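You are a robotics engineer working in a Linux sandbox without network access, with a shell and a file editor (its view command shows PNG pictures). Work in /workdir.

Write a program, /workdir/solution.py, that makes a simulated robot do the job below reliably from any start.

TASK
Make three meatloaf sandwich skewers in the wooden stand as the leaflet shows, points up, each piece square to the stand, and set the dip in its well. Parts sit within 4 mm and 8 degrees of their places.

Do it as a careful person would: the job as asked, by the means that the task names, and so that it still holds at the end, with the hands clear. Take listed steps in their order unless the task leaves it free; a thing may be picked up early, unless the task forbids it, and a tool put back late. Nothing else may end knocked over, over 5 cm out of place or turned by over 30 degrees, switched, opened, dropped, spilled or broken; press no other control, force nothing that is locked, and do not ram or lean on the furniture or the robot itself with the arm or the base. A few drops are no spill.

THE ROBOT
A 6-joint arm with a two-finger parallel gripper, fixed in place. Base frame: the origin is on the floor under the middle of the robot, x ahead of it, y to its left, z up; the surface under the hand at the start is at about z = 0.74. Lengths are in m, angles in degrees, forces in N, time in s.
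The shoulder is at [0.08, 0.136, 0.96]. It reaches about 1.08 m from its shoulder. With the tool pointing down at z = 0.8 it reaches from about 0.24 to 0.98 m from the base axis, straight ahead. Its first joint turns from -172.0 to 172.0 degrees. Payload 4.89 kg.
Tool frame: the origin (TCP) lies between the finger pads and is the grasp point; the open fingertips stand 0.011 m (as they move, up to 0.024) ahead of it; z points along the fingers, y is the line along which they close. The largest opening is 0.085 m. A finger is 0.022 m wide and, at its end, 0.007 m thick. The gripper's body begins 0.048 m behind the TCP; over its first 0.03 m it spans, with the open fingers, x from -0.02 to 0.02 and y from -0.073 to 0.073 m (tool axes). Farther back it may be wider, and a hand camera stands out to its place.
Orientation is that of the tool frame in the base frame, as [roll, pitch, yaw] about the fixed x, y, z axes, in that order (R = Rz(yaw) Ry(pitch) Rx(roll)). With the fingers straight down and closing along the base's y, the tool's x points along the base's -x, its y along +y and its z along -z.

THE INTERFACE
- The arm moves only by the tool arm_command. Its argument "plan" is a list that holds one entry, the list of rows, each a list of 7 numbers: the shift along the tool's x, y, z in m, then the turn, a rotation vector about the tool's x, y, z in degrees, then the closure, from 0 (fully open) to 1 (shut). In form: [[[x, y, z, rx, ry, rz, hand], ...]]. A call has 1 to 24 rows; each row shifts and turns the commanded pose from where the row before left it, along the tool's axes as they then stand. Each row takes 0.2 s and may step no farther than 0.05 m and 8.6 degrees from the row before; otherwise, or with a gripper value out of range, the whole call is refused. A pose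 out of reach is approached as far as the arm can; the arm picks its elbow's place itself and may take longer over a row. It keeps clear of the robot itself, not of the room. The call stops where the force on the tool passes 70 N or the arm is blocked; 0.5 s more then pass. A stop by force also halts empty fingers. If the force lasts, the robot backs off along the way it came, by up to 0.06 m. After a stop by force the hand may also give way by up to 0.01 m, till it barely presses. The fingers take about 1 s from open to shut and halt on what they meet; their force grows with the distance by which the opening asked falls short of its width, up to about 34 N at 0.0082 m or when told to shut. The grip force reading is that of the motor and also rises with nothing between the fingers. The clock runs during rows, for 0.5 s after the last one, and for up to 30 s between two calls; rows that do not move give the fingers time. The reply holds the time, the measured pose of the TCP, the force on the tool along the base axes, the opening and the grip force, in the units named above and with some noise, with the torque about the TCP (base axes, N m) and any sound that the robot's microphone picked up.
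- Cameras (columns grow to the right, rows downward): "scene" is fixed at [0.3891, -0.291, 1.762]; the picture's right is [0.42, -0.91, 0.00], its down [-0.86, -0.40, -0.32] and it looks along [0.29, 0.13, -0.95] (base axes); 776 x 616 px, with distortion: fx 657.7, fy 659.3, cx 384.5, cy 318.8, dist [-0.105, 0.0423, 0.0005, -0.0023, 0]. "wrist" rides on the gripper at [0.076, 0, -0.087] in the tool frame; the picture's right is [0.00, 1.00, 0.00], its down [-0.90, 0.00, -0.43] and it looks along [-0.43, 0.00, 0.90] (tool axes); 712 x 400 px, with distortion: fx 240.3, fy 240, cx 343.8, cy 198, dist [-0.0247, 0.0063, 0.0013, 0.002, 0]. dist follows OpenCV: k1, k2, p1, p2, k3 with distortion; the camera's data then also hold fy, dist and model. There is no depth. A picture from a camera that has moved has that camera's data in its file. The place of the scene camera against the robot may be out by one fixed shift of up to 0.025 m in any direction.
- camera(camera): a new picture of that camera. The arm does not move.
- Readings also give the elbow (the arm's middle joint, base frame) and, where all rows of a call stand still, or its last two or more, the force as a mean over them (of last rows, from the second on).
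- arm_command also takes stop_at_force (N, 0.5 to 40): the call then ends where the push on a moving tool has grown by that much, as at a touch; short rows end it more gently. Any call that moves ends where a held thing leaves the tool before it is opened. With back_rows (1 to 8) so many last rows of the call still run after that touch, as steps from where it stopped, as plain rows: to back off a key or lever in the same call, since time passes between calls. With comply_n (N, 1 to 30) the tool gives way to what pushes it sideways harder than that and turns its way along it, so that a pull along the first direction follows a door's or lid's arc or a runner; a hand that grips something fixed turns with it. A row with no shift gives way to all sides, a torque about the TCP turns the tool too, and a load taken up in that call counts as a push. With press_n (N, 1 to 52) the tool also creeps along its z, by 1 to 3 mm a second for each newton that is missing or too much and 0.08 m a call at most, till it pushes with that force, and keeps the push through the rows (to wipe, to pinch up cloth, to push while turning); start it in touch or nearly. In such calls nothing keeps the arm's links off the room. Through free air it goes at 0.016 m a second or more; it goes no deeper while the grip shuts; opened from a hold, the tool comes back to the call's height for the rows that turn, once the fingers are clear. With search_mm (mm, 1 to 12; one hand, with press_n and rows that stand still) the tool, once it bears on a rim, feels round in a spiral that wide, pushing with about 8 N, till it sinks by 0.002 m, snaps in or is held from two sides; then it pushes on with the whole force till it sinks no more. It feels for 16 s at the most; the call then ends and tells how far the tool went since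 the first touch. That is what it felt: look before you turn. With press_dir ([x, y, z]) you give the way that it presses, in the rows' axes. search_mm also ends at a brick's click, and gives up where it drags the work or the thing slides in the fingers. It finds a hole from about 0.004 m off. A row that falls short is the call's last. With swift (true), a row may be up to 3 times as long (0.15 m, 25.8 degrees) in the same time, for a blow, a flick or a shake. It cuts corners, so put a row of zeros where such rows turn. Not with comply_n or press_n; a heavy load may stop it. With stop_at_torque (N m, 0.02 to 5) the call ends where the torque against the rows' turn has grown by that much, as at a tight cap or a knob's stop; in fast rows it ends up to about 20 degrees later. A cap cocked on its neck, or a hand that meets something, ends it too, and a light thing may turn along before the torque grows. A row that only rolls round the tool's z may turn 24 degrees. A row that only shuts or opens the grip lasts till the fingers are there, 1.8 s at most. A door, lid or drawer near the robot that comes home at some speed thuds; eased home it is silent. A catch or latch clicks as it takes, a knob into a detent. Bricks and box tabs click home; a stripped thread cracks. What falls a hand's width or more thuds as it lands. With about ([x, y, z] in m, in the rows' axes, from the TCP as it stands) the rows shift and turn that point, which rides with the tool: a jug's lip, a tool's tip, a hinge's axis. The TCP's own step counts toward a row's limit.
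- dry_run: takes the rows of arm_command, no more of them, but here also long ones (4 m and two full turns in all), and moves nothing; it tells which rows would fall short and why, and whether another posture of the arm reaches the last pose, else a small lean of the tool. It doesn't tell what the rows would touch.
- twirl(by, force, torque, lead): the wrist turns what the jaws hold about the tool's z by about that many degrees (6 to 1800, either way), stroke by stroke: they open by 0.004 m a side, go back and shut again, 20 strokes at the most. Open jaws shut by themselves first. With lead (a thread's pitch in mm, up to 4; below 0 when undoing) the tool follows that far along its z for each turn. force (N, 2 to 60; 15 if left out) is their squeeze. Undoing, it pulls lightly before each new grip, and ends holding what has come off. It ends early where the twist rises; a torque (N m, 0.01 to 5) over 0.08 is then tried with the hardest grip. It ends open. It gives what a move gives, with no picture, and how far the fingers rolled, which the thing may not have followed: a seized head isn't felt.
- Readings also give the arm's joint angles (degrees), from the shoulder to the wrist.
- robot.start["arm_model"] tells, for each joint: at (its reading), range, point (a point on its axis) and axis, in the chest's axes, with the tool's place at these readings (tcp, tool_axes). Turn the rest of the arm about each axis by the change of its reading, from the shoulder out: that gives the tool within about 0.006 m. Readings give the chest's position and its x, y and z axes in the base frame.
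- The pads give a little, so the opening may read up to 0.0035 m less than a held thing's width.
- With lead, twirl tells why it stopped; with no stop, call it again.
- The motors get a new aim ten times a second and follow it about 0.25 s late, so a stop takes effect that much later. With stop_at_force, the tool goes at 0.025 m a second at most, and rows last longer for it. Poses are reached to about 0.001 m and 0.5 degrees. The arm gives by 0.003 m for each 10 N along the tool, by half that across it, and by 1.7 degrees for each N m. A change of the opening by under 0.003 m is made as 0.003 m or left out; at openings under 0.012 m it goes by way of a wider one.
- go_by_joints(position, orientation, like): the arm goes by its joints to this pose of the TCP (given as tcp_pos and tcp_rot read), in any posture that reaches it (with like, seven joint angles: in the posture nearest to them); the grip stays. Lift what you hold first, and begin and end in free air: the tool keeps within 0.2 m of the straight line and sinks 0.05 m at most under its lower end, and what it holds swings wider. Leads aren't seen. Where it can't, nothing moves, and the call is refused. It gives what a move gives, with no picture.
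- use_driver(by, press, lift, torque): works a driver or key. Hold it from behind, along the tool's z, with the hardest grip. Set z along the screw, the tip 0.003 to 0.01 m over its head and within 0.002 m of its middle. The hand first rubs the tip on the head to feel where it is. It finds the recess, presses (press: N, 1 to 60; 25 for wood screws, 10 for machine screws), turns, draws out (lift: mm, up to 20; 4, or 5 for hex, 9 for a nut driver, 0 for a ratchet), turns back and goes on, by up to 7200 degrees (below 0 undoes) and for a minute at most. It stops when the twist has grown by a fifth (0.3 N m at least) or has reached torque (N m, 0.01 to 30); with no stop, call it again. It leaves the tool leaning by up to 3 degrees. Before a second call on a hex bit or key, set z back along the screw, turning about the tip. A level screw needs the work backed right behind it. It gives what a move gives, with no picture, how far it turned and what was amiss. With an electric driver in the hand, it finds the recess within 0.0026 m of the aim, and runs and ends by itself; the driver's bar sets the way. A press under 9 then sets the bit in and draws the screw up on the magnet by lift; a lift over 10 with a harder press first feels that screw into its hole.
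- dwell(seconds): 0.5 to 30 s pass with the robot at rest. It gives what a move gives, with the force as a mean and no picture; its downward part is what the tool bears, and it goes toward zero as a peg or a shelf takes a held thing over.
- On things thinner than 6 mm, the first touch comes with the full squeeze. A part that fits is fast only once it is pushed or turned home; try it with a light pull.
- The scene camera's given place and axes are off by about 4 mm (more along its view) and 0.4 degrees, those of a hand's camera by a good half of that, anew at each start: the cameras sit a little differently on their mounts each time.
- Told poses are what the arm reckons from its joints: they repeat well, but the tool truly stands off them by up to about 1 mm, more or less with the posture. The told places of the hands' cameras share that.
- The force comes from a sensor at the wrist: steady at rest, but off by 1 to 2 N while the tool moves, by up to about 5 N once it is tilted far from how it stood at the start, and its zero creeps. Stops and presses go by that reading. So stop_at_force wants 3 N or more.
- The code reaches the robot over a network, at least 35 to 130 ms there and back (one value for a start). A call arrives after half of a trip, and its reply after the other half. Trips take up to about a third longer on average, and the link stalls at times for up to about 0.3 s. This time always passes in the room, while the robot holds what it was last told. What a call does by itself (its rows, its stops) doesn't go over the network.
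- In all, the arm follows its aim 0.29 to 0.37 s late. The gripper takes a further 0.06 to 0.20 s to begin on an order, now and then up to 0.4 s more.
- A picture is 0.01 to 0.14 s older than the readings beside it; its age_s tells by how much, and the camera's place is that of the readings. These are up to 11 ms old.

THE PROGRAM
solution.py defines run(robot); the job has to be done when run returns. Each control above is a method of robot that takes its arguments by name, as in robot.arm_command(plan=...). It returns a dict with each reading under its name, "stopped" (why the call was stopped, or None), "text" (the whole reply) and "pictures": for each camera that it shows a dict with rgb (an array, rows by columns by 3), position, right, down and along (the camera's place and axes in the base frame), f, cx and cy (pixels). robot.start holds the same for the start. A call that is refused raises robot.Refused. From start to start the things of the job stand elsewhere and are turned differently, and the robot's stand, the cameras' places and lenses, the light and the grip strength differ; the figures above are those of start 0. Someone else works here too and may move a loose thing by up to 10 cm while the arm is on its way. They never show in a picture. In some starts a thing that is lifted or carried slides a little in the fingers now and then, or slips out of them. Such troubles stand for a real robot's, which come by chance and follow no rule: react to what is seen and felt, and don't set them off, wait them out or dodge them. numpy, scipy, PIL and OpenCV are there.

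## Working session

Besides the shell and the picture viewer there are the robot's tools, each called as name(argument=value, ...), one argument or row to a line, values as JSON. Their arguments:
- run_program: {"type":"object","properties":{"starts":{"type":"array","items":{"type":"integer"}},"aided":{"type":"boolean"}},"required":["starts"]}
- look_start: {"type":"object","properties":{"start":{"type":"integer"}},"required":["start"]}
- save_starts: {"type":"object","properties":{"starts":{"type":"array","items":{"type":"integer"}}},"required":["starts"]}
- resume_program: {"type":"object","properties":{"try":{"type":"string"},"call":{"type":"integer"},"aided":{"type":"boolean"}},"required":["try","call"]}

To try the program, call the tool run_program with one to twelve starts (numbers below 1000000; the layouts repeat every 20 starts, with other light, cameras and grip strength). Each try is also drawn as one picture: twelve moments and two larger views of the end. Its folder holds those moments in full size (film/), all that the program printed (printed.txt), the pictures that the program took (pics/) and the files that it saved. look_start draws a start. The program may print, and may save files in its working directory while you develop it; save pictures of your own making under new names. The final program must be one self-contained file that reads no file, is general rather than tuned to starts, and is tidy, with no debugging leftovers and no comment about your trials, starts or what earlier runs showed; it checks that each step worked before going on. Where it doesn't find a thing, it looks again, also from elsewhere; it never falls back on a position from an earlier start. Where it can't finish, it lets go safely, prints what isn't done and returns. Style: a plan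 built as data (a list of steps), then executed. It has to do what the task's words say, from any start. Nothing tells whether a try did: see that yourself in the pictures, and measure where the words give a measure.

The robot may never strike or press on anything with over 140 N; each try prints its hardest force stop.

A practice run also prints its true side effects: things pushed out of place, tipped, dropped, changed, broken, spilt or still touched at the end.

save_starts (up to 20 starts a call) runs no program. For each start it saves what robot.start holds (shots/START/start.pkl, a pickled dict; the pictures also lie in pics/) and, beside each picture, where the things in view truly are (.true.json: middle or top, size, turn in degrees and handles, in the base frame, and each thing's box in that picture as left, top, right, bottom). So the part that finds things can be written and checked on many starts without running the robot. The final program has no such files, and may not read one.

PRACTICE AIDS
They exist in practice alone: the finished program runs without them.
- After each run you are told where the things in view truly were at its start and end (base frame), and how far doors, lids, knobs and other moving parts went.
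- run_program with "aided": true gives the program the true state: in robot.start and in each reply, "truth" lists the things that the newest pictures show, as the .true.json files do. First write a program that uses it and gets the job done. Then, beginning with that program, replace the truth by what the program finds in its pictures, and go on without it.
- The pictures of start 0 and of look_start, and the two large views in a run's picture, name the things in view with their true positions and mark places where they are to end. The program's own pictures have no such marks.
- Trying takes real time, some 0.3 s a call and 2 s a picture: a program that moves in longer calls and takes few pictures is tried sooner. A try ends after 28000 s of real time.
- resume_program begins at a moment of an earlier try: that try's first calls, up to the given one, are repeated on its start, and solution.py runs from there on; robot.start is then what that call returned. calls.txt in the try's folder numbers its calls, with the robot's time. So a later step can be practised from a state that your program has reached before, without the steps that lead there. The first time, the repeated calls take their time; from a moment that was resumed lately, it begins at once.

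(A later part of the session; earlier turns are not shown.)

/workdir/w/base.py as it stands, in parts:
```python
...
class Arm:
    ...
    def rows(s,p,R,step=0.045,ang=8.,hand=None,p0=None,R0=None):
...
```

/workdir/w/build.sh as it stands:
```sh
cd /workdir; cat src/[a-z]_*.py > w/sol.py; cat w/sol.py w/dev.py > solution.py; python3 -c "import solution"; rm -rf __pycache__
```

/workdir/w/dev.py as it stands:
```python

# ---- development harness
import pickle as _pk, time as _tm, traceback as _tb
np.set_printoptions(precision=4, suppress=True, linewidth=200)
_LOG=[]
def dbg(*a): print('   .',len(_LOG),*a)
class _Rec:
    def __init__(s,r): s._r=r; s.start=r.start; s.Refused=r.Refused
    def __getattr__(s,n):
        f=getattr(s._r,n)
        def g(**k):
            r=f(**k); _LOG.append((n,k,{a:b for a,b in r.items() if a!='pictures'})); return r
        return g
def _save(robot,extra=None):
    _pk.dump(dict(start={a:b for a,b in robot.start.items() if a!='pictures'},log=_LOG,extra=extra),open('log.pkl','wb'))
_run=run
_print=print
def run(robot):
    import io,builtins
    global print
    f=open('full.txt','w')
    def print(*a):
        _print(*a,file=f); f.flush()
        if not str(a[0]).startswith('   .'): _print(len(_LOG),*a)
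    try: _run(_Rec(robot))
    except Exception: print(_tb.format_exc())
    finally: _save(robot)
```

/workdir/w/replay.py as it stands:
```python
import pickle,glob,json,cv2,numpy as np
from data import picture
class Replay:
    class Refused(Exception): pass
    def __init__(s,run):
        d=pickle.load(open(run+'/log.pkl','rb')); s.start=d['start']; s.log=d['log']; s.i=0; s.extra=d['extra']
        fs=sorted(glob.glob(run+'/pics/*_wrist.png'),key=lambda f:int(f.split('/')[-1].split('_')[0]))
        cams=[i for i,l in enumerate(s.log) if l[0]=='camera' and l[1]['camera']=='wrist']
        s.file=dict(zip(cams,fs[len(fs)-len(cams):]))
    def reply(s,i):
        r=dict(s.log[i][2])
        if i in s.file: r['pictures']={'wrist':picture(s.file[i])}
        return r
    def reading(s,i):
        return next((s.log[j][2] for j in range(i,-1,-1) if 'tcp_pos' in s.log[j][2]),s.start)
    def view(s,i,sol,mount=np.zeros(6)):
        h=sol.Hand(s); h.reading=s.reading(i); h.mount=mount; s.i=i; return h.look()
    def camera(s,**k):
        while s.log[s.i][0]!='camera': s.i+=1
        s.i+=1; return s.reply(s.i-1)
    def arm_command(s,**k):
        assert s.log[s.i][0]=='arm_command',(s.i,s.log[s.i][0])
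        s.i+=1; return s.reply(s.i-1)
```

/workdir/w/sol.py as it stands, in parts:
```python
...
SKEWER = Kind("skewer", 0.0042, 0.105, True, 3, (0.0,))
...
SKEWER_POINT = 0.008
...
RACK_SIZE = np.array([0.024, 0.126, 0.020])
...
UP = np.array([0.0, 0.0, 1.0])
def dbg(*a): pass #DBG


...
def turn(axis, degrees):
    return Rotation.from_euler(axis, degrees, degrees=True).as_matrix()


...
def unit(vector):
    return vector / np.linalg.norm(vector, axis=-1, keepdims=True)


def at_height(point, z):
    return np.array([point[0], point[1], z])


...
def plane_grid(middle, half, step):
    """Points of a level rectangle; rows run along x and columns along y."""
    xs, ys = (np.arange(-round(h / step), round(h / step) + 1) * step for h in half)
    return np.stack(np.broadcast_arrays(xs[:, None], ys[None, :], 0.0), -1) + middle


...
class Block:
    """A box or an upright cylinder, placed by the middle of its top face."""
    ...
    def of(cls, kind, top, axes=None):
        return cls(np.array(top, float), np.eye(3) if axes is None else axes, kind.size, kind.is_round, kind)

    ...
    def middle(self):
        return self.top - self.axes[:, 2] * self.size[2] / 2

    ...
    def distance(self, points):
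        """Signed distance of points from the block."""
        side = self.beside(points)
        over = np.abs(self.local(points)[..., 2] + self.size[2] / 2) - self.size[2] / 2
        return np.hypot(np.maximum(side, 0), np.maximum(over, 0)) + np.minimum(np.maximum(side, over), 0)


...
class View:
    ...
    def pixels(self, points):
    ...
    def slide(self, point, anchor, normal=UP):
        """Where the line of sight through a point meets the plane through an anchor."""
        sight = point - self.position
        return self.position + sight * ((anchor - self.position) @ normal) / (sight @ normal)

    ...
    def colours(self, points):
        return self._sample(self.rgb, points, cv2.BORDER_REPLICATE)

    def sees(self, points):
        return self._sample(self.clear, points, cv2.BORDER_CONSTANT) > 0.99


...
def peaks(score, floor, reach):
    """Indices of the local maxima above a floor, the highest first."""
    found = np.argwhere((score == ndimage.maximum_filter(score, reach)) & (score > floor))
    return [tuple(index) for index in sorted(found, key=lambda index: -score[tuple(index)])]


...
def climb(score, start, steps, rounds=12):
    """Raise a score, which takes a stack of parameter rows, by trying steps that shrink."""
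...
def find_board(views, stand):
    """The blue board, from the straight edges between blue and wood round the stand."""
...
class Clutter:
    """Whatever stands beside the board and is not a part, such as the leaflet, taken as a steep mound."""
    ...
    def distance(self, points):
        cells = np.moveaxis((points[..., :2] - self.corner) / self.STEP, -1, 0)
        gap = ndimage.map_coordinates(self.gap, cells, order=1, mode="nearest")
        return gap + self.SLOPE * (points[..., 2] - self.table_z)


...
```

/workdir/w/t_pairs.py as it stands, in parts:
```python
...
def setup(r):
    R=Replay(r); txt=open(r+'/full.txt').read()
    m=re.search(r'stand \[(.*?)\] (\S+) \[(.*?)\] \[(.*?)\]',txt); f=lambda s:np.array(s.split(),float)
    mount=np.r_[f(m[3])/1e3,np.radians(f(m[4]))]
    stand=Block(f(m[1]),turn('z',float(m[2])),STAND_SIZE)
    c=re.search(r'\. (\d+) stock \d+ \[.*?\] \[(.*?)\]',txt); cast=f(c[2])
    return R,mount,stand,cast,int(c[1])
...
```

View /workdir/w/a.png

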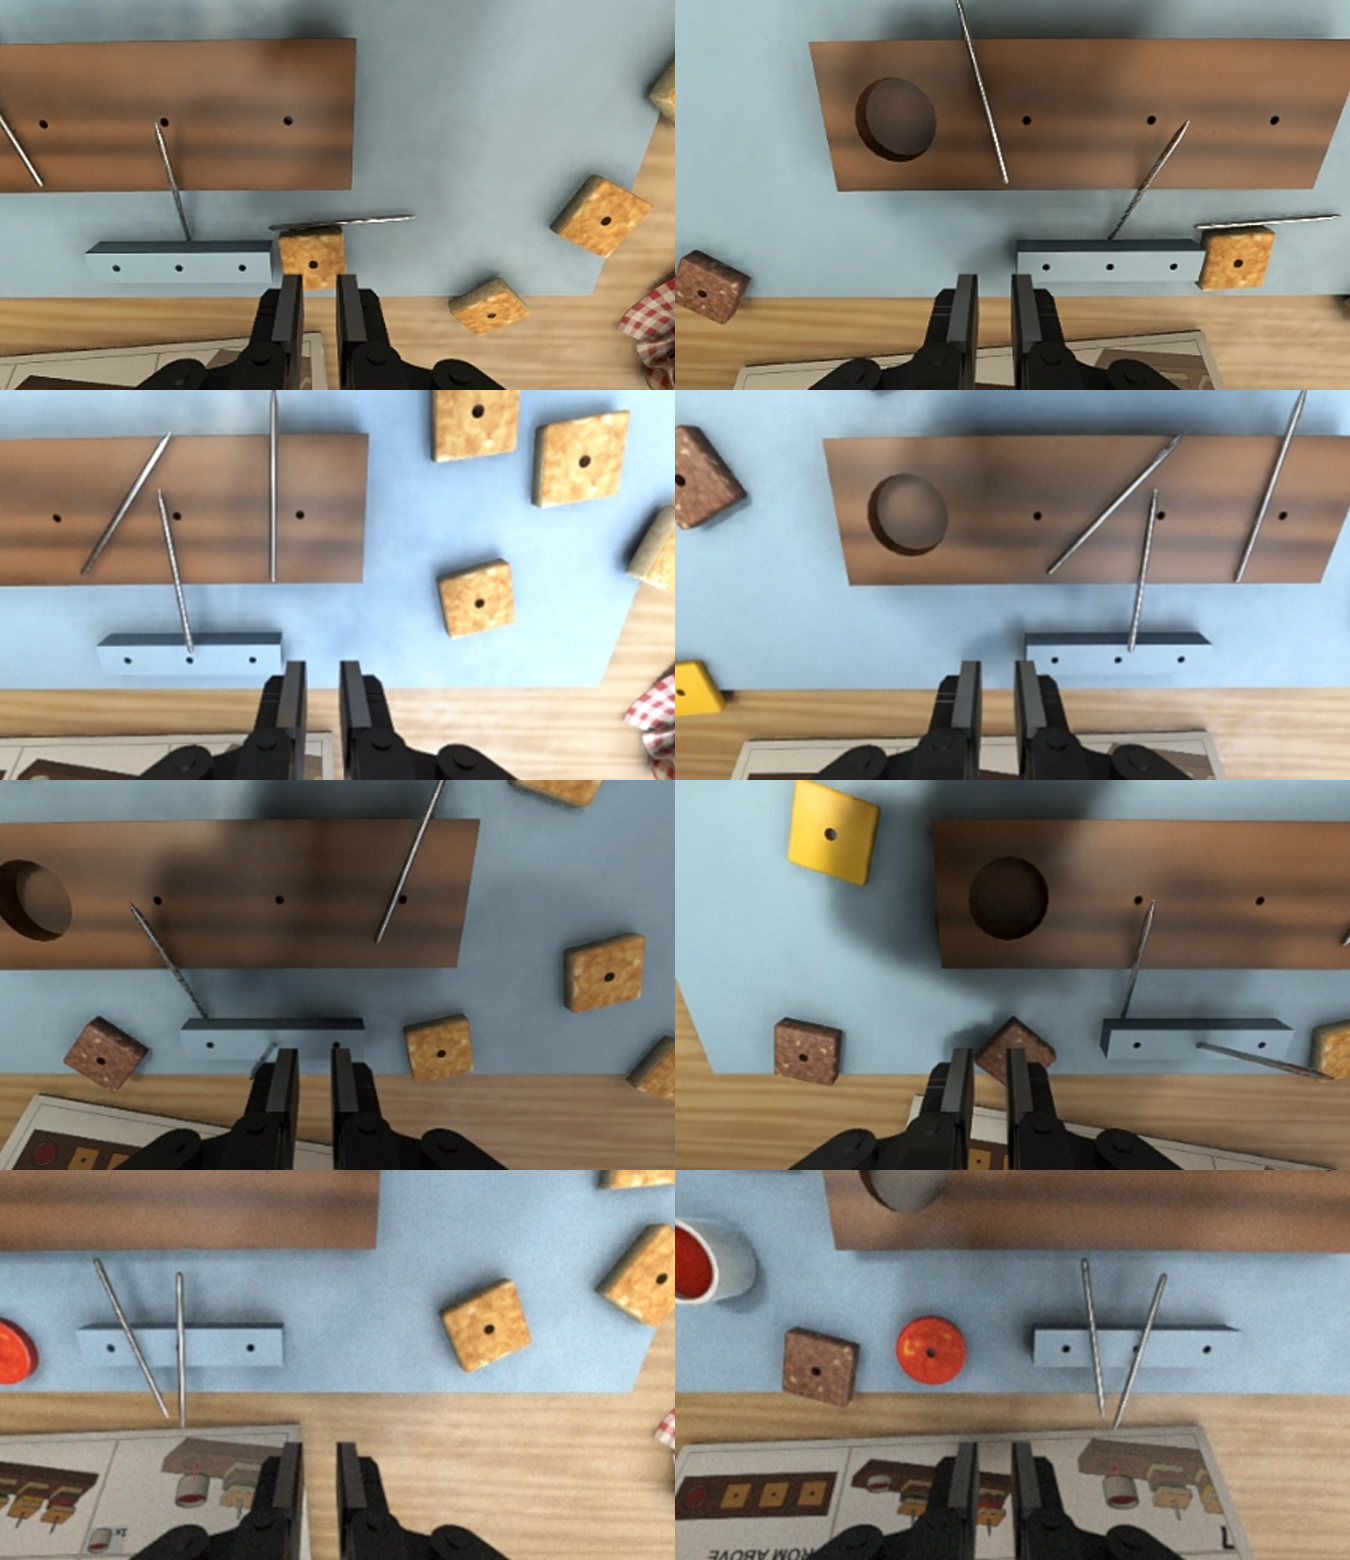

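```bash
cd /workdir && cat > src/d_tstray.py <<'E'


# --------------------------------------------------------------------------- a skewer that has gone astray

ROD_SECTION = np.array([-0.0038, -0.0013, 0.0, 0.0013, 0.0038])    # beside it, on it, beside it


def rod_look(sections):
    """How much cross-sections of log colours (..., 5, 3) look like a thin rod on an even ground, from 0 to 1."""
    left, inner, right = sections[..., :1, :], sections[..., 1:4, :], sections[..., 4:, :]
    differs = np.minimum(*(np.linalg.norm(inner - side, axis=-1) for side in (left, right))).mean(-1)
    differs = (differs - 0.5 * np.linalg.norm(left - right, axis=-1)[..., 0]).clip(0)
    return differs / (differs + 0.25)


def rod_sections(view, ends, shares, offsets):
    """Log colours across each of a stack of lines, given by their ends, and whether the view shows them."""
    along = ends[:, 1:] - ends[:, :1]
    points = ends[:, :1] + along * shares[:, None]
    across = unit(np.cross(along, points - view.position))
    strips = points[:, :, None] + across[:, :, None] * offsets[:, None]
    return np.log(view.colours(strips) + 8.0), view.sees(points)


def rod_support(views, ends):
    """How well the views agree on a rod along each of a stack of lines."""
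    total, looks = 0.0, 0.0
    for view in views:
        sections, seen = rod_sections(view, ends, np.linspace(0.05, 0.95, 24), ROD_SECTION)
        share = seen.mean(1)
        total = total + share * np.log(0.05 + (rod_look(sections) * seen).mean(1) / np.maximum(share, 0.01))
        looks = looks + share
    return (np.exp(total / np.maximum(looks, 0.01)) - 0.05) * (looks > 2)


def thin_lines(view, middle, count=8):
    """The ends of the stretches of thin line that stand out most in a view, laid on the level of a point."""
    step, half = 0.0013, 0.032
    found = []
    for yaw in range(0, 180, 4):
        grid = middle + plane_grid(np.zeros(3), (0.2, 0.2), step) @ turn("z", yaw).T
        light = np.log(view.colours(grid) + 8.0)
        look = rod_look(np.stack([np.roll(light, k, 1) for k in np.round(ROD_SECTION / step).astype(int)], -2))
        look = ndimage.uniform_filter1d(look * view.sees(grid), round(2 * half / step), axis=0, mode="constant")
        found += [(look[index], grid[index], turn("z", yaw)[:, 0]) for index in peaks(look, 0.2, 25)[:count]]
    lines = []
    for _, point, along in sorted(found, key=lambda line: -line[0]):
        if all(np.linalg.norm(point - line.mean(0)) > 0.02 for line in lines):
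            lines.append(np.array([point - half * along, point + half * along]))
    return lines[:count]


def refine_rod(views, ends):
    """Shift the ends of a line sideways on to the rod that the views show there."""
    normals = rod_axes(ends[1] - ends[0])[:, :2].T

    def shifted(rows):
        return ends + rows.reshape(-1, 2, 2) @ normals

    row, support = climb(lambda rows: rod_support(views, shifted(rows)), np.zeros(4), (0.001,) * 4, 16)
    return shifted(row)[0], support


def rod_axes(along):
    """Axes with z along a rod and y level."""
    level = unit(np.cross(UP, along) + [0.0, 1e-9, 0.0])
    return np.column_stack([np.cross(level, unit(along)), level, unit(along)])


def place_ends(views, ends):
    """The skewer on a line, by matching its outline to the views; also how clearly one end is the pointed one."""
    step = 0.0005
    along = unit(ends[1] - ends[0])
    lengths = np.arange(-0.11, 0.11, step)
    offsets = np.linspace(-0.0036, 0.0036, 13)
    line = np.array([[ends.mean(0), ends.mean(0) + along]])
    widths = []
    for view in views:
        (section,), (seen,) = rod_sections(view, line, lengths, offsets)
        ground = np.linspace(section[:, 0], section[:, -1], len(offsets), axis=1)
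        differs = np.minimum(*(np.linalg.norm(section - side, axis=-1) for side in (section[:, :1], section[:, -1:])))
        differs = np.minimum(differs, np.linalg.norm(section - ground, axis=-1))
        widths.append(np.where(seen, np.tanh(differs / 0.3).mean(1), np.nan))
    width = np.ma.median(np.ma.masked_invalid(widths), axis=0).filled(0.0)
    fits = []
    for sign in (1, -1):
        for tip in np.arange(0.02, 0.085, step):
            from_tip = tip - sign * lengths
            taper = np.clip(from_tip / SKEWER_POINT, 0, 1) * (from_tip < SKEWER.height)
            taper = ndimage.gaussian_filter1d(taper, 0.0008 / step)
            misses = 0.0
            for end in (0.004, SKEWER.height):
                near = np.abs(from_tip - end) < 0.014
                gain = max(0.5 * np.median(width[np.abs(lengths) < 0.03]), width[near] @ taper[near] / (taper[near] @ taper[near]))
                misses += np.mean((width[near] / gain - taper[near]) ** 2)
            fits.append((misses, sign, tip))
    misses, sign, tip = min(fits)
    other = min(fit[0] for fit in fits if fit[1] != sign)
    dbg('place_ends', misses, other)
    place_ends.width = width #DBG
    return Block.of(SKEWER, ends.mean(0) + sign * tip * along, rod_axes(sign * along)), other / misses


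def find_stray(views, middle, blocks):
    """The line of a skewer near a point, in any pose but clear of the blocks; None if the views show none."""
    heights = middle[2] + np.arange(-0.036, 0.1, 0.003)
    guesses = []
    for view in views:
        for line in thin_lines(view, middle):
            first, second = ([view.slide(end, at_height(end, z)) for z in heights] for end in line)
            ends = np.array([(a, b) for a in first for b in second if np.linalg.norm(a - b) < SKEWER.height])
            inner = ends[:, :1] + (ends[:, 1:] - ends[:, :1]) * np.linspace(0.1, 0.9, 5)[:, None]
            free = np.min([block.distance(inner).mean(1) for block in blocks], axis=0) > 0.0
            support = rod_support(views, ends) * free
            guesses.append((support.max(), ends[support.argmax()]))
    guesses.sort(key=lambda guess: -guess[0])
    ends, support = max((refine_rod(views, ends) for _, ends in guesses[:4]), key=lambda fit: fit[1], default=(None, 0))
    dbg('find_stray', support, ends)
    find_stray.guesses = guesses #DBG
    return ends if support > 0.25 else None
E
sh w/build.sh
cat > w/t_stray.py <<'E'
import sys,time; sys.path.insert(0,'w')
from t_pairs import *
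import ast
def work(a):
    r,n,t,others=a
    R,mount,stand,cast,n0=setup(r)
    board=Block(stand.point(z=-.024),np.eye(3),np.array([.36,.9,.012]))
    rack=Block(stand.point(.1,.029,-.004),stand.axes,RACK_SIZE)
    views=[R.view(i,sol,mount) for i in sorted(R.file) if i>n][:5]
    log=[]; sol.dbg=lambda *a: log.append(a)
    c=np.array(t['centre']); t0=time.time()
    find_stray(views,at_height(c,stand.top[2]),[stand,rack,board])
    G=find_stray.guesses
    def off(e,c): u=unit(e[1]-e[0]); d=c-e.mean(0); return np.linalg.norm(d-u*(d@u)),abs(d@u)
    mine=[g for g in G if off(g[1],c)[0]<.004 and off(g[1],c)[1]<.05]
    false=[g for g in G if all(off(g[1],np.array(o['centre']))[0]>.008 for o in others)]
    if not mine: return r,t,'NOT FOUND'
    e,s=refine_rod(views,mine[0][1]); b,ratio=place_ends(views,e)
    e,s=refine_rod(views,np.array([b.point(z=-.105),b.point(z=-.005)])); b,ratio=place_ends(views,e)
    d=b.axes[:,2]
    return r[-7:],'n %d raw %.2f false %.2f fit %.2f'%(len(mine),mine[0][0],false[0][0],s),'err',(b.middle-c)*1e3,'tilt %.1f/%d'%(b.tilt,t['tilt']),'az %.0f/%.0f'%(np.degrees(np.arctan2(d[1],d[0])),t['yaw']),'ratio %.1f miss %.3f'%(ratio,log[-1][1]),'t %.0f'%(time.time()-t0),place_ends.width
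jobs=[]
for r in sorted(glob.glob(sys.argv[1])):
    C=[(int(m[1]),ast.literal_eval(m[2])) for m in re.finditer(r'\. (\d+) CLOSE (.*)',open(r+'/full.txt').read())]
    jobs+=[(r,n,t,[c[1] for c in C]) for n,t in C]
W=[]
for o in Pool(2).imap(work,jobs):
    print(*o[:-1]); W.append(o[-1])
im=np.full((90*len(W),1320,3),255,np.uint8)
for k,w in enumerate(W):
    if not isinstance(w,str): cv2.polylines(im,[np.int32([(3*i,90*k+85-x*110) for i,x in enumerate(w)])],False,(0,0,0))
cv2.imwrite('w/a.png',im)
E
OMP_NUM_THREADS=1 python3 w/t_stray.py 'runs/016*'; grep -h CLOSE runs/016_start41/full.txt | head -2
```

```text
start41 n 5 raw 0.51 false 0.49 fit 0.53 err [ 0.5  -0.11  3.15] tilt 79.7/90 az -85/5 ratio 1.2 miss 0.059 t 41
start41 n 6 raw 0.54 false 0.55 fit 0.59 err [-0.28  0.65  0.77] tilt 61.4/61 az 172/-29 ratio 1.6 miss 0.043 t 43
start41 n 10 raw 0.72 false 0.66 fit 0.72 err [ 0.24  0.39 -1.59] tilt 90.2/90 az -165/105 ratio 1.6 miss 0.027 t 39
start42 n 5 raw 0.65 false 0.65 fit 0.64 err [ 0.05 -1.56 -2.18] tilt 90.1/90 az 176/86 ratio 2.4 miss 0.012 t 41
start42 n 8 raw 0.62 false 0.61 fit 0.63 err [-2.02 -1.19 -1.25] tilt 92.0/90 az -179/-89 ratio 1.3 miss 0.070 t 40
start42 n 7 raw 0.62 false 0.58 fit 0.59 err [-1.2  -0.   -2.34] tilt 92.1/90 az 138/-132 ratio 1.2 miss 0.091 t 40
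start47 n 8 raw 0.64 false 0.61 fit 0.63 err [ 1.31  0.04 -1.51] tilt 89.7/90 az 161/71 ratio 1.9 miss 0.037 t 41
start47 n 1 raw 0.23 false 0.64 fit 0.31 err [ 4.15 -1.16 -4.67] tilt 113.0/61 az 11/-91 ratio 1.1 miss 0.040 t 39
start50 n 10 raw 0.59 false 0.38 fit 0.60 err [-0.01 -0.57 -2.07] tilt 111.9/112 az 168/-119 ratio 1.5 miss 0.041 t 38
start50 n 9 raw 0.59 false 0.59 fit 0.58 err [-0.4  -1.09 -0.86] tilt 89.0/90 az -8/-98 ratio 1.9 miss 0.031 t 38
start50 n 8 raw 0.55 false 0.57 fit 0.54 err [ 0.63 -0.76 -1.34] tilt 89.0/90 az 13/-77 ratio 1.5 miss 0.060 t 26
   . 146 CLOSE {'name': 'steel skewer', 'centre': [0.733, 0.041, 0.754], 'size': [0.004, 0.004, 0.105], 'yaw': 5.0, 'tilt': 90, 'foot_top_z': [0.751, 0.757]}
   . 157 CLOSE {'name': 'steel skewer', 'centre': [0.702, -0.065, 0.778], 'size': [0.004, 0.004, 0.105], 'yaw': -29.0, 'tilt': 61, 'foot_top_z': [0.751, 0.806]}
```

View /workdir/w/a.png

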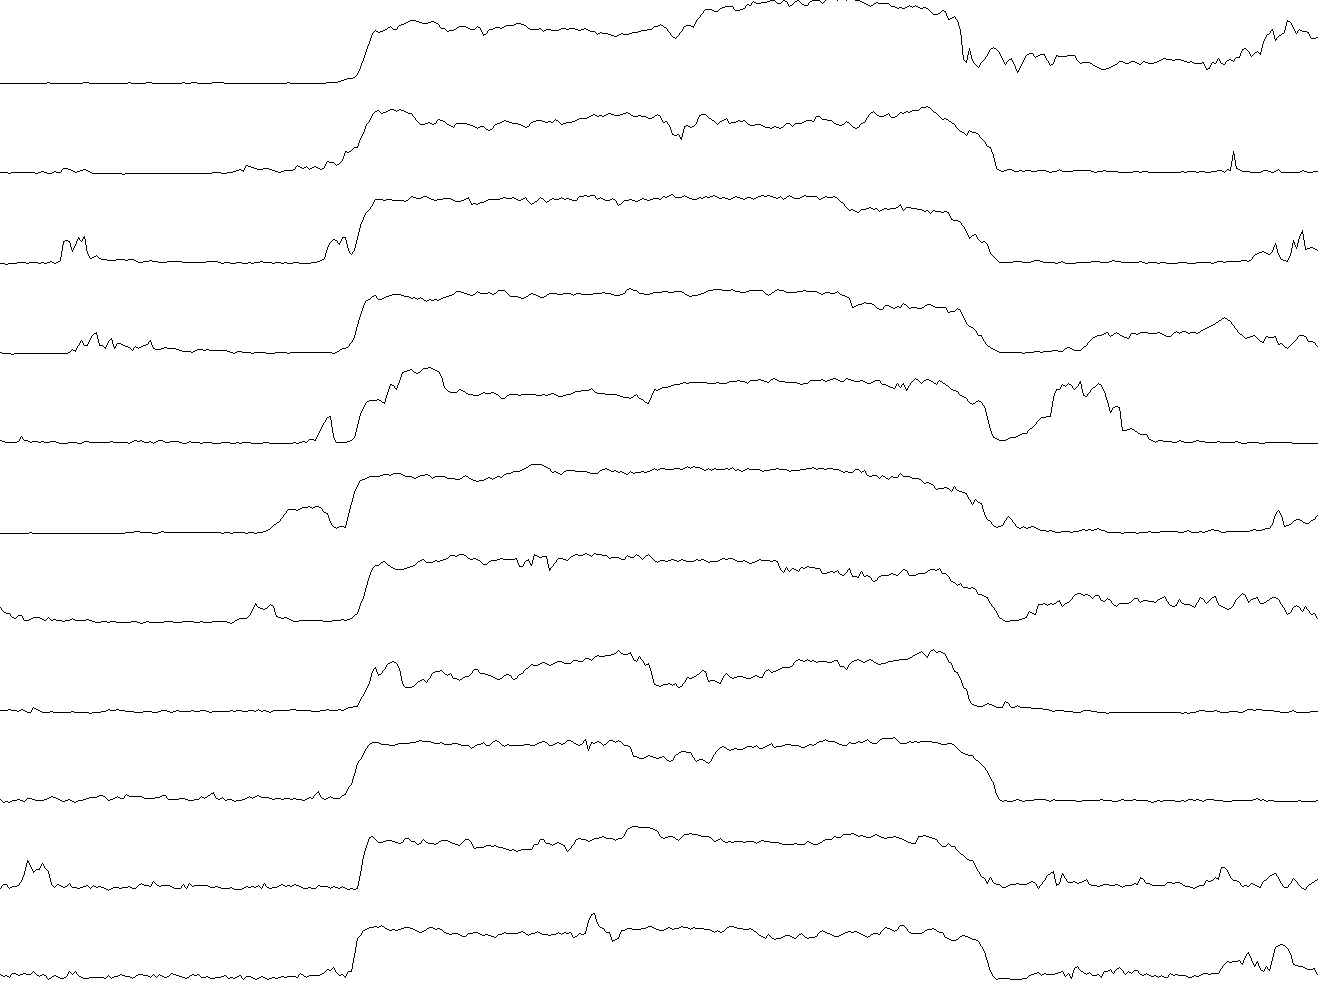

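```bash
cd /workdir && cat > w/t1.py <<'E'
import sys,time; sys.path.insert(0,'w')
from t_pairs import *
def work(a):
    r,k=a
    import ast
    C=[(int(m[1]),ast.literal_eval(m[2])) for m in re.finditer(r'\. (\d+) CLOSE (.*)',open(r+'/full.txt').read())]
    n,t=C[k]
    R,mount,stand,cast,n0=setup(r)
    board=Block(stand.point(z=-.024),np.eye(3),np.array([.36,.9,.012]))
    rack=Block(stand.point(.1,.029,-.004),stand.axes,RACK_SIZE)
    views=[R.view(i,sol,mount) for i in sorted(R.file) if i>n][:5]
    c=np.array(t['centre'])
    find_stray(views,at_height(c,stand.top[2]),[stand,rack,board])
    ims=[]
    for v in views[:2]:
        im=np.ascontiguousarray(v.rgb.astype(np.uint8)[:,:,::-1])
        for s,e in find_stray.guesses[:24][::-1]:
            p=np.int32(v.pixels(e)); cv2.line(im,tuple(p[0]),tuple(p[1]),(0,0,255),1); cv2.putText(im,'%.0f'%(s*100),tuple(p[0]),0,.35,(255,0,255))
        ims.append(im)
    return np.hstack(ims)
cv2.imwrite('w/a.png',np.vstack(Pool(2).map(work,[('runs/016_start41',1),('runs/016_start47',1)])))
E
OMP_NUM_THREADS=1 python3 w/t1.py
```

```text
(no output)
```

View /workdir/w/a.png

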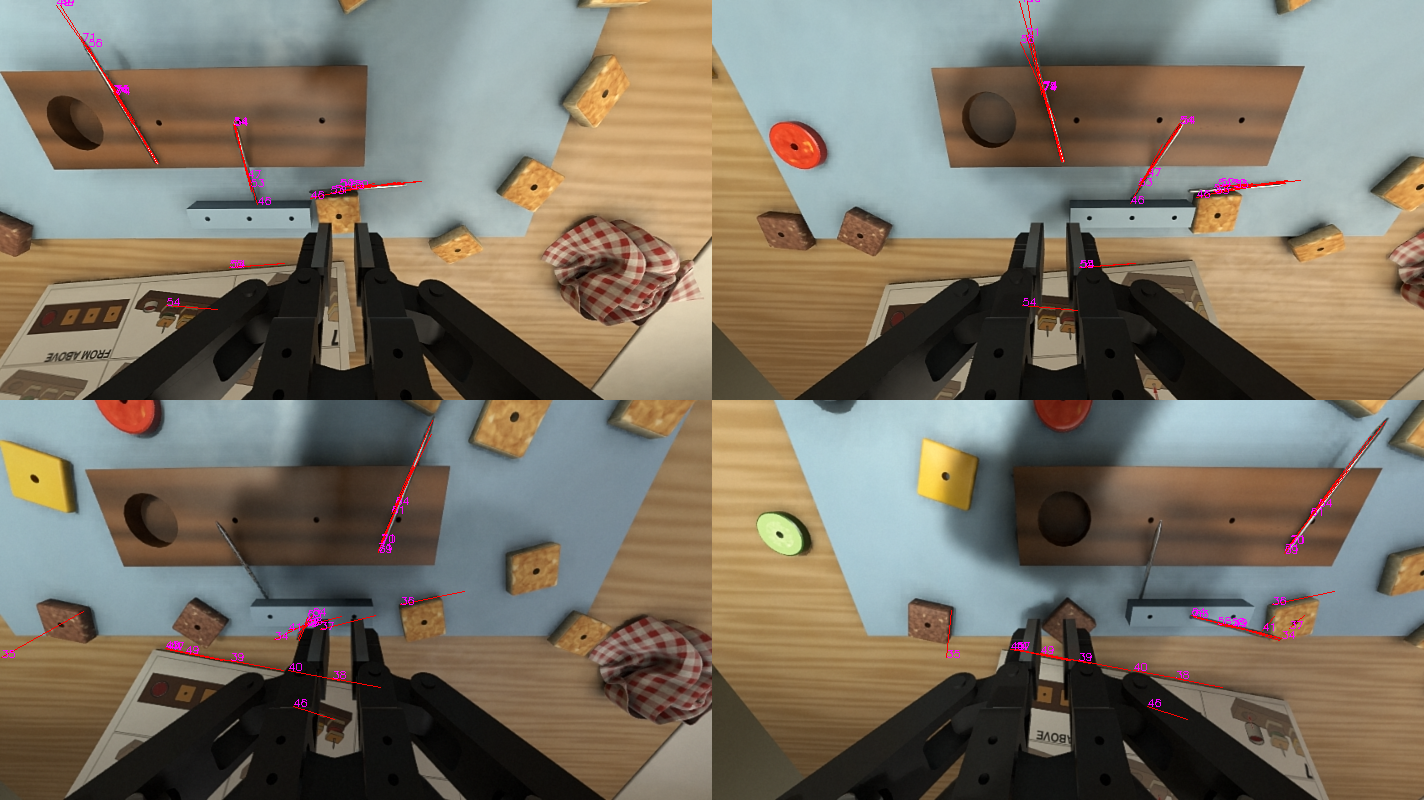

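```bash
cd /workdir && cat > src/d_tstray.py <<'E'


# --------------------------------------------------------------------------- a skewer that has gone astray

ROD_SECTION = 0.0013 * np.array([-3, -1, 0, 1, 3])      # beside it, on it, beside it
ROD_EDGES = np.array([-0.003, -0.0012, 0.0012, 0.003])


def rod_look(sections):
    """How much log colours at ROD_SECTION look like a thin rod on an even ground, from 0 to 1."""
    left, inner, right = sections[..., :1, :], sections[..., 1:4, :], sections[..., 4:, :]
    differs = np.minimum(*(np.linalg.norm(inner - side, axis=-1) for side in (left, right))).mean(-1)
    differs = (differs - 0.5 * np.linalg.norm(left - right, axis=-1)[..., 0]).clip(0)
    return differs / (differs + 0.25)


def edges_look(sections):
    """How much log colours at ROD_EDGES show both edges of a skewer, from 0 to 1."""
    jumps = np.linalg.norm(sections[..., ::2, :] - sections[..., 1::2, :], axis=-1)
    return np.sqrt(np.prod(jumps / (jumps + 0.5), axis=-1))


def rod_axes(along):
    """Axes with z along a rod and y level."""
    level = unit(np.cross(UP, along) + [0.0, 1e-9, 0.0])
    return np.column_stack([np.cross(level, unit(along)), level, unit(along)])


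def rod_sections(view, lines, shares, offsets):
    """Log colours across each of a stack of lines, given by their ends, and whether the view shows them."""
    along = lines[:, 1:] - lines[:, :1]
    points = lines[:, :1] + along * shares[:, None]
    across = unit(np.cross(along, points - view.position))
    return np.log(view.colours(points[:, :, None] + across[:, :, None] * offsets[:, None]) + 8.0), view.sees(points)


def rod_support(views, lines, look=rod_look, offsets=ROD_SECTION, samples=12):
    """How well the views agree on a rod along each of a stack of lines."""
    total = looks = 0.0
    for view in views:
        sections, seen = rod_sections(view, lines, np.linspace(0.0, 1.0, samples), offsets)
        share = seen.mean(1)
        total = total + share * np.log(0.05 + (look(sections) * seen).mean(1) / np.maximum(share, 0.01))
        looks = looks + share
    return (np.exp(total / np.maximum(looks, 0.01)) - 0.05) * (looks > 2)


def thin_lines(view, middle, clutter, count=10):
    """The stretches of thin line that stand out most in a view, laid on the level of a point."""
    step, half = ROD_SECTION[3], 0.032
    found = []
    for yaw in range(0, 180, 5):
        grid = middle + plane_grid(np.zeros(3), (0.2, 0.2), step) @ turn("z", yaw).T
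        light = np.log(view.colours(grid) + 8.0)
        look = rod_look(np.stack([np.roll(light, round(offset / step), 1) for offset in ROD_SECTION], -2))
        look *= view.sees(grid) & (clutter.distance(grid) > 0.015)
        look = ndimage.uniform_filter1d(look, round(2 * half / step), axis=0, mode="constant")
        found += [(look[index], grid[index], turn("z", yaw)[:, 0]) for index in peaks(look, 0.15, 25)[:count]]
    lines = []
    for _, point, along in sorted(found, key=lambda line: -line[0]):
        if all(np.linalg.norm(point - np.linspace(*line, 5), axis=1).min() > 0.012 for line in lines):
            lines.append(np.array([point - half * along, point + half * along]))
    return lines[:count]


def refine_line(views, line, *measure):
    """Shift the ends of a line sideways on to the rod that the views show there."""
    def shifted(rows):
        return line + rows.reshape(-1, 2, 2) @ rod_axes(line[1] - line[0])[:, :2].T

    row, _ = climb(lambda rows: rod_support(views, shifted(rows), *measure), np.zeros(4), (0.001,) * 4, 10)
    return shifted(row)[0]


def skewer_on(views, line):
    """The skewer on a line, its point at the end that tapers, and how well its length stands out."""
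    step, offsets = 0.0005, np.linspace(-0.0036, 0.0036, 13)
    along, lengths = unit(line[1] - line[0]), np.arange(-0.11, 0.11, step)
    widths = []
    for view in views:
        (section,), (seen,) = rod_sections(view, line.mean(0) + np.array([[0 * along, along]]), lengths, offsets)
        grounds = section[:, :1], section[:, -1:], np.linspace(section[:, 0], section[:, -1], len(offsets), axis=1)
        differs = np.min([np.linalg.norm(section - ground, axis=-1) for ground in grounds], axis=0)
        widths.append(np.ma.masked_array(np.tanh(differs / 0.3).mean(1), ~seen))
    width = np.ma.median(np.ma.stack(widths), axis=0).filled(0.0)

    def mean_width(middle, sign, low, high):
        inward = SKEWER.height / 2 - sign * (lengths - middle)
        return width[(inward > low) & (inward < high)].mean()

    def ends(middle):
        return sum(mean_width(middle, sign, 0.0, 0.012) - mean_width(middle, sign, -0.008, 0.0) for sign in (1, -1))

    middle = max(np.arange(-0.045, 0.045, step), key=lambda middle: ends(middle) + 2 * mean_width(middle, 1, 0, SKEWER.height))
    fullness = [mean_width(middle, sign, 0.0, 0.005) / (mean_width(middle, sign, 0.008, 0.013) + 0.01) for sign in (1, -1)]
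    sign = 1 if fullness[0] < fullness[1] else -1
    dbg('skewer_on', fullness, ends(middle))
    skewer_on.width = width #DBG
    return Block.of(SKEWER, line.mean(0) + along * (middle + sign * SKEWER.height / 2), rod_axes(sign * along)), ends(middle)


def fit_stray(views, line):
    """The skewer near a line, and the support that the views give it."""
    for measure in ((rod_look, ROD_SECTION, 40), (edges_look, ROD_EDGES, 80)):
        skewer, ends = skewer_on(views, refine_line(views, line, *measure))
        line = np.array([skewer.point(z=-SKEWER_POINT), skewer.point(z=0.002 - SKEWER.height)])
    return skewer, min(rod_support(views, line[None], samples=40)[0], ends)


def find_stray(views, middle, blocks, clutter):
    """A skewer near a point, in any pose that is clear of the blocks; None if the views show none."""
    heights = middle[2] + np.arange(-0.036, 0.1, 0.004)
    guesses = []
    for view in views:
        for line in thin_lines(view, middle, clutter):
            first, second = ([view.slide(end, at_height(end, z)) for z in heights] for end in line)
            lines = np.array([(a, b) for a in first for b in second if np.linalg.norm(a - b) < SKEWER.height])
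            inner = np.linspace(lines[:, 0], lines[:, 1], 5)
            free = np.min([block.distance(inner).mean(0) for block in (*blocks, clutter)], axis=0) > 0.0
            support = rod_support(views, lines) * free
            guesses.append((support.max(), lines[support.argmax()]))
    fits = [fit_stray(views, line) for support, line in sorted(guesses, key=lambda guess: -guess[0])[:6] if support > 0.2]
    fits = [fit for fit in fits if fit[1] > 0.25 and all(block.distance(fit[0].middle) > -0.002 for block in blocks)]
    dbg('find_stray', [(fit[0].middle, round(fit[1], 2)) for fit in fits])
    find_stray.guesses = guesses #DBG
    return max(fits, key=lambda fit: fit[1])[0] if fits else None
E
sh w/build.sh
cat > w/t_stray.py <<'E'
import sys,time; sys.path.insert(0,'w')
from t_pairs import *
import ast
def work(a):
    r,n,t,others=a
    R,mount,stand,cast,n0=setup(r)
    S=[R.view(i,sol,mount) for i in sorted(R.file) if n0-17<i<n0]
    board=find_board(S,stand); clutter=Clutter(S,board,[])
    rack=Block(stand.point(.1,.029,-.004),stand.axes,RACK_SIZE)
    views=[R.view(i,sol,mount) for i in sorted(R.file) if i>n][:5]
    log=[]; sol.dbg=lambda *a: log.append(a)
    c=np.array(t['centre']); t0=time.time()
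    find_stray(views,at_height(c,stand.top[2]),[stand,rack,board],clutter)
    G=sorted(find_stray.guesses,key=lambda g:-g[0])
    def off(e,c): u=unit(e[1]-e[0]); d=c-e.mean(0); return np.linalg.norm(d-u*(d@u)),abs(d@u)
    mine=[g for g in G if off(g[1],c)[0]<.004 and off(g[1],c)[1]<.05]
    false=[g for g in G if all(off(g[1],np.array(o['centre']))[0]>.012 for o in others)]
    if not mine: return r,t,'NOT FOUND'
    ff=[fit_stray(views,g[1]) for g in false[:4]]; ff=max([f for f in ff if all(np.linalg.norm(f[0].middle-o['centre'])>.02 for o in others)],key=lambda f:f[1],default=None)
    b,s=fit_stray(views,mine[0][1])
    d=b.axes[:,2]
    return r[-7:],'n %d raw %.2f fit %.2f'%(len(mine),mine[0][0],s),'false %.2f'%false[0][0],ff and (round(ff[1],2),ff[0].middle),'err',(b.middle-c)*1e3,'tilt %.1f/%d'%(b.tilt,t['tilt']),'az %.0f/%.0f'%(np.degrees(np.arctan2(d[1],d[0])),t['yaw']),np.array(log[-1][1]),'ends %.2f'%log[-1][2],'t %.0f'%(time.time()-t0),skewer_on.width
jobs=[]
for r in sorted(glob.glob(sys.argv[1])):
    C=[(int(m[1]),ast.literal_eval(m[2])) for m in re.finditer(r'\. (\d+) CLOSE (.*)',open(r+'/full.txt').read())]
    jobs+=[(r,n,t,[c[1] for c in C]) for n,t in C]
W=[]
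for o in Pool(2).imap(work,jobs):
    print(*o[:-1]); W.append(o[-1])
im=np.full((90*len(W),1320,3),255,np.uint8)
for k,w in enumerate(W):
    if not isinstance(w,str): cv2.polylines(im,[np.int32([(3*i,90*k+85-x*110) for i,x in enumerate(w)])],False,(0,0,0))
cv2.imwrite('w/a.png',im)
E
OMP_NUM_THREADS=1 python3 w/t_stray.py 'runs/016*' | sed 's/np.float64//g; s/array//g'
```

```text
start41 n 5 raw 0.54 fit 0.51 false 0.45 (np.float32(0.28), ([ 0.84, -0.03,  0.74])) err [0.04 5.   2.65] tilt 99.6/90 az 96/5 [0.85 0.07] ends 0.68 t 23
start41 n 6 raw 0.55 fit 0.57 false 0.51 ((0.4), ([ 0.87, -0.18,  0.8 ])) err [0.59 0.33 0.73] tilt 61.2/61 az 171/-29 [0.96 0.63] ends 0.79 t 25
start41 n 5 raw 0.70 fit 0.71 false 0.65 (np.float32(0.34), ([ 0.85, -0.03,  0.74])) err [ 1.7   0.84 -1.12] tilt 89.8/90 az -165/105 [0.79 0.56] ends 0.78 t 25
start42 n 5 raw 0.62 fit 0.59 false 0.62 (np.float32(0.11), ([ 0.8 , -0.17,  0.74])) err [ 0.44 -2.1   0.55] tilt 90.1/90 az 176/86 [0.76 0.55] ends 0.74 t 25
start42 n 5 raw 0.62 fit 0.60 false 0.62 (np.float32(0.39), ([ 0.8 , -0.13,  0.75])) err [-1.14 -1.23 -0.24] tilt 88.2/90 az 0/-89 [0.65 0.53] ends 0.77 t 21
start42 n 5 raw 0.59 fit 0.59 false 0.57 (np.float32(0.36), ([ 0.8 , -0.13,  0.74])) err [-1.25 -0.42 -0.38] tilt 91.0/90 az 138/-132 [0.94 0.61] ends 0.61 t 22
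start47 n 5 raw 0.62 fit 0.59 false 0.58 ((0.54), ([ 0.79, -0.02,  0.82])) err [ 2.21 -0.41 -1.36] tilt 89.4/90 az 162/71 [0.82 0.6 ] ends 0.70 t 18
start47 n 3 raw 0.28 fit 0.31 false 0.65 ((0.6), ([ 0.79, -0.02,  0.82])) err [ 2.59  0.13 -0.53] tilt 61.6/61 az -171/-91 [0.8 0.7] ends 0.75 t 17
start50 n 7 raw 0.56 fit 0.58 false 0.38 ((0.24), ([0.56, 0.09, 0.75])) err [ 0.61 -1.27  0.2 ] tilt 111.3/112 az 169/-119 [0.88 0.73] ends 0.88 t 22
start50 n 5 raw 0.56 fit 0.45 false 0.43 (np.float32(0.33), ([ 0.78, -0.16,  0.74])) err [-2.72 -1.49 -1.1 ] tilt 93.5/90 az 174/-98 [0.58 0.6 ] ends 0.55 t 23
start50 n 6 raw 0.53 fit 0.48 false 0.53 ((0.55), ([ 0.81, -0.31,  0.78])) err [-0.65 -1.2   0.71] tilt 89.9/90 az 13/-77 [0.96 0.83] ends 0.77 t 18
```

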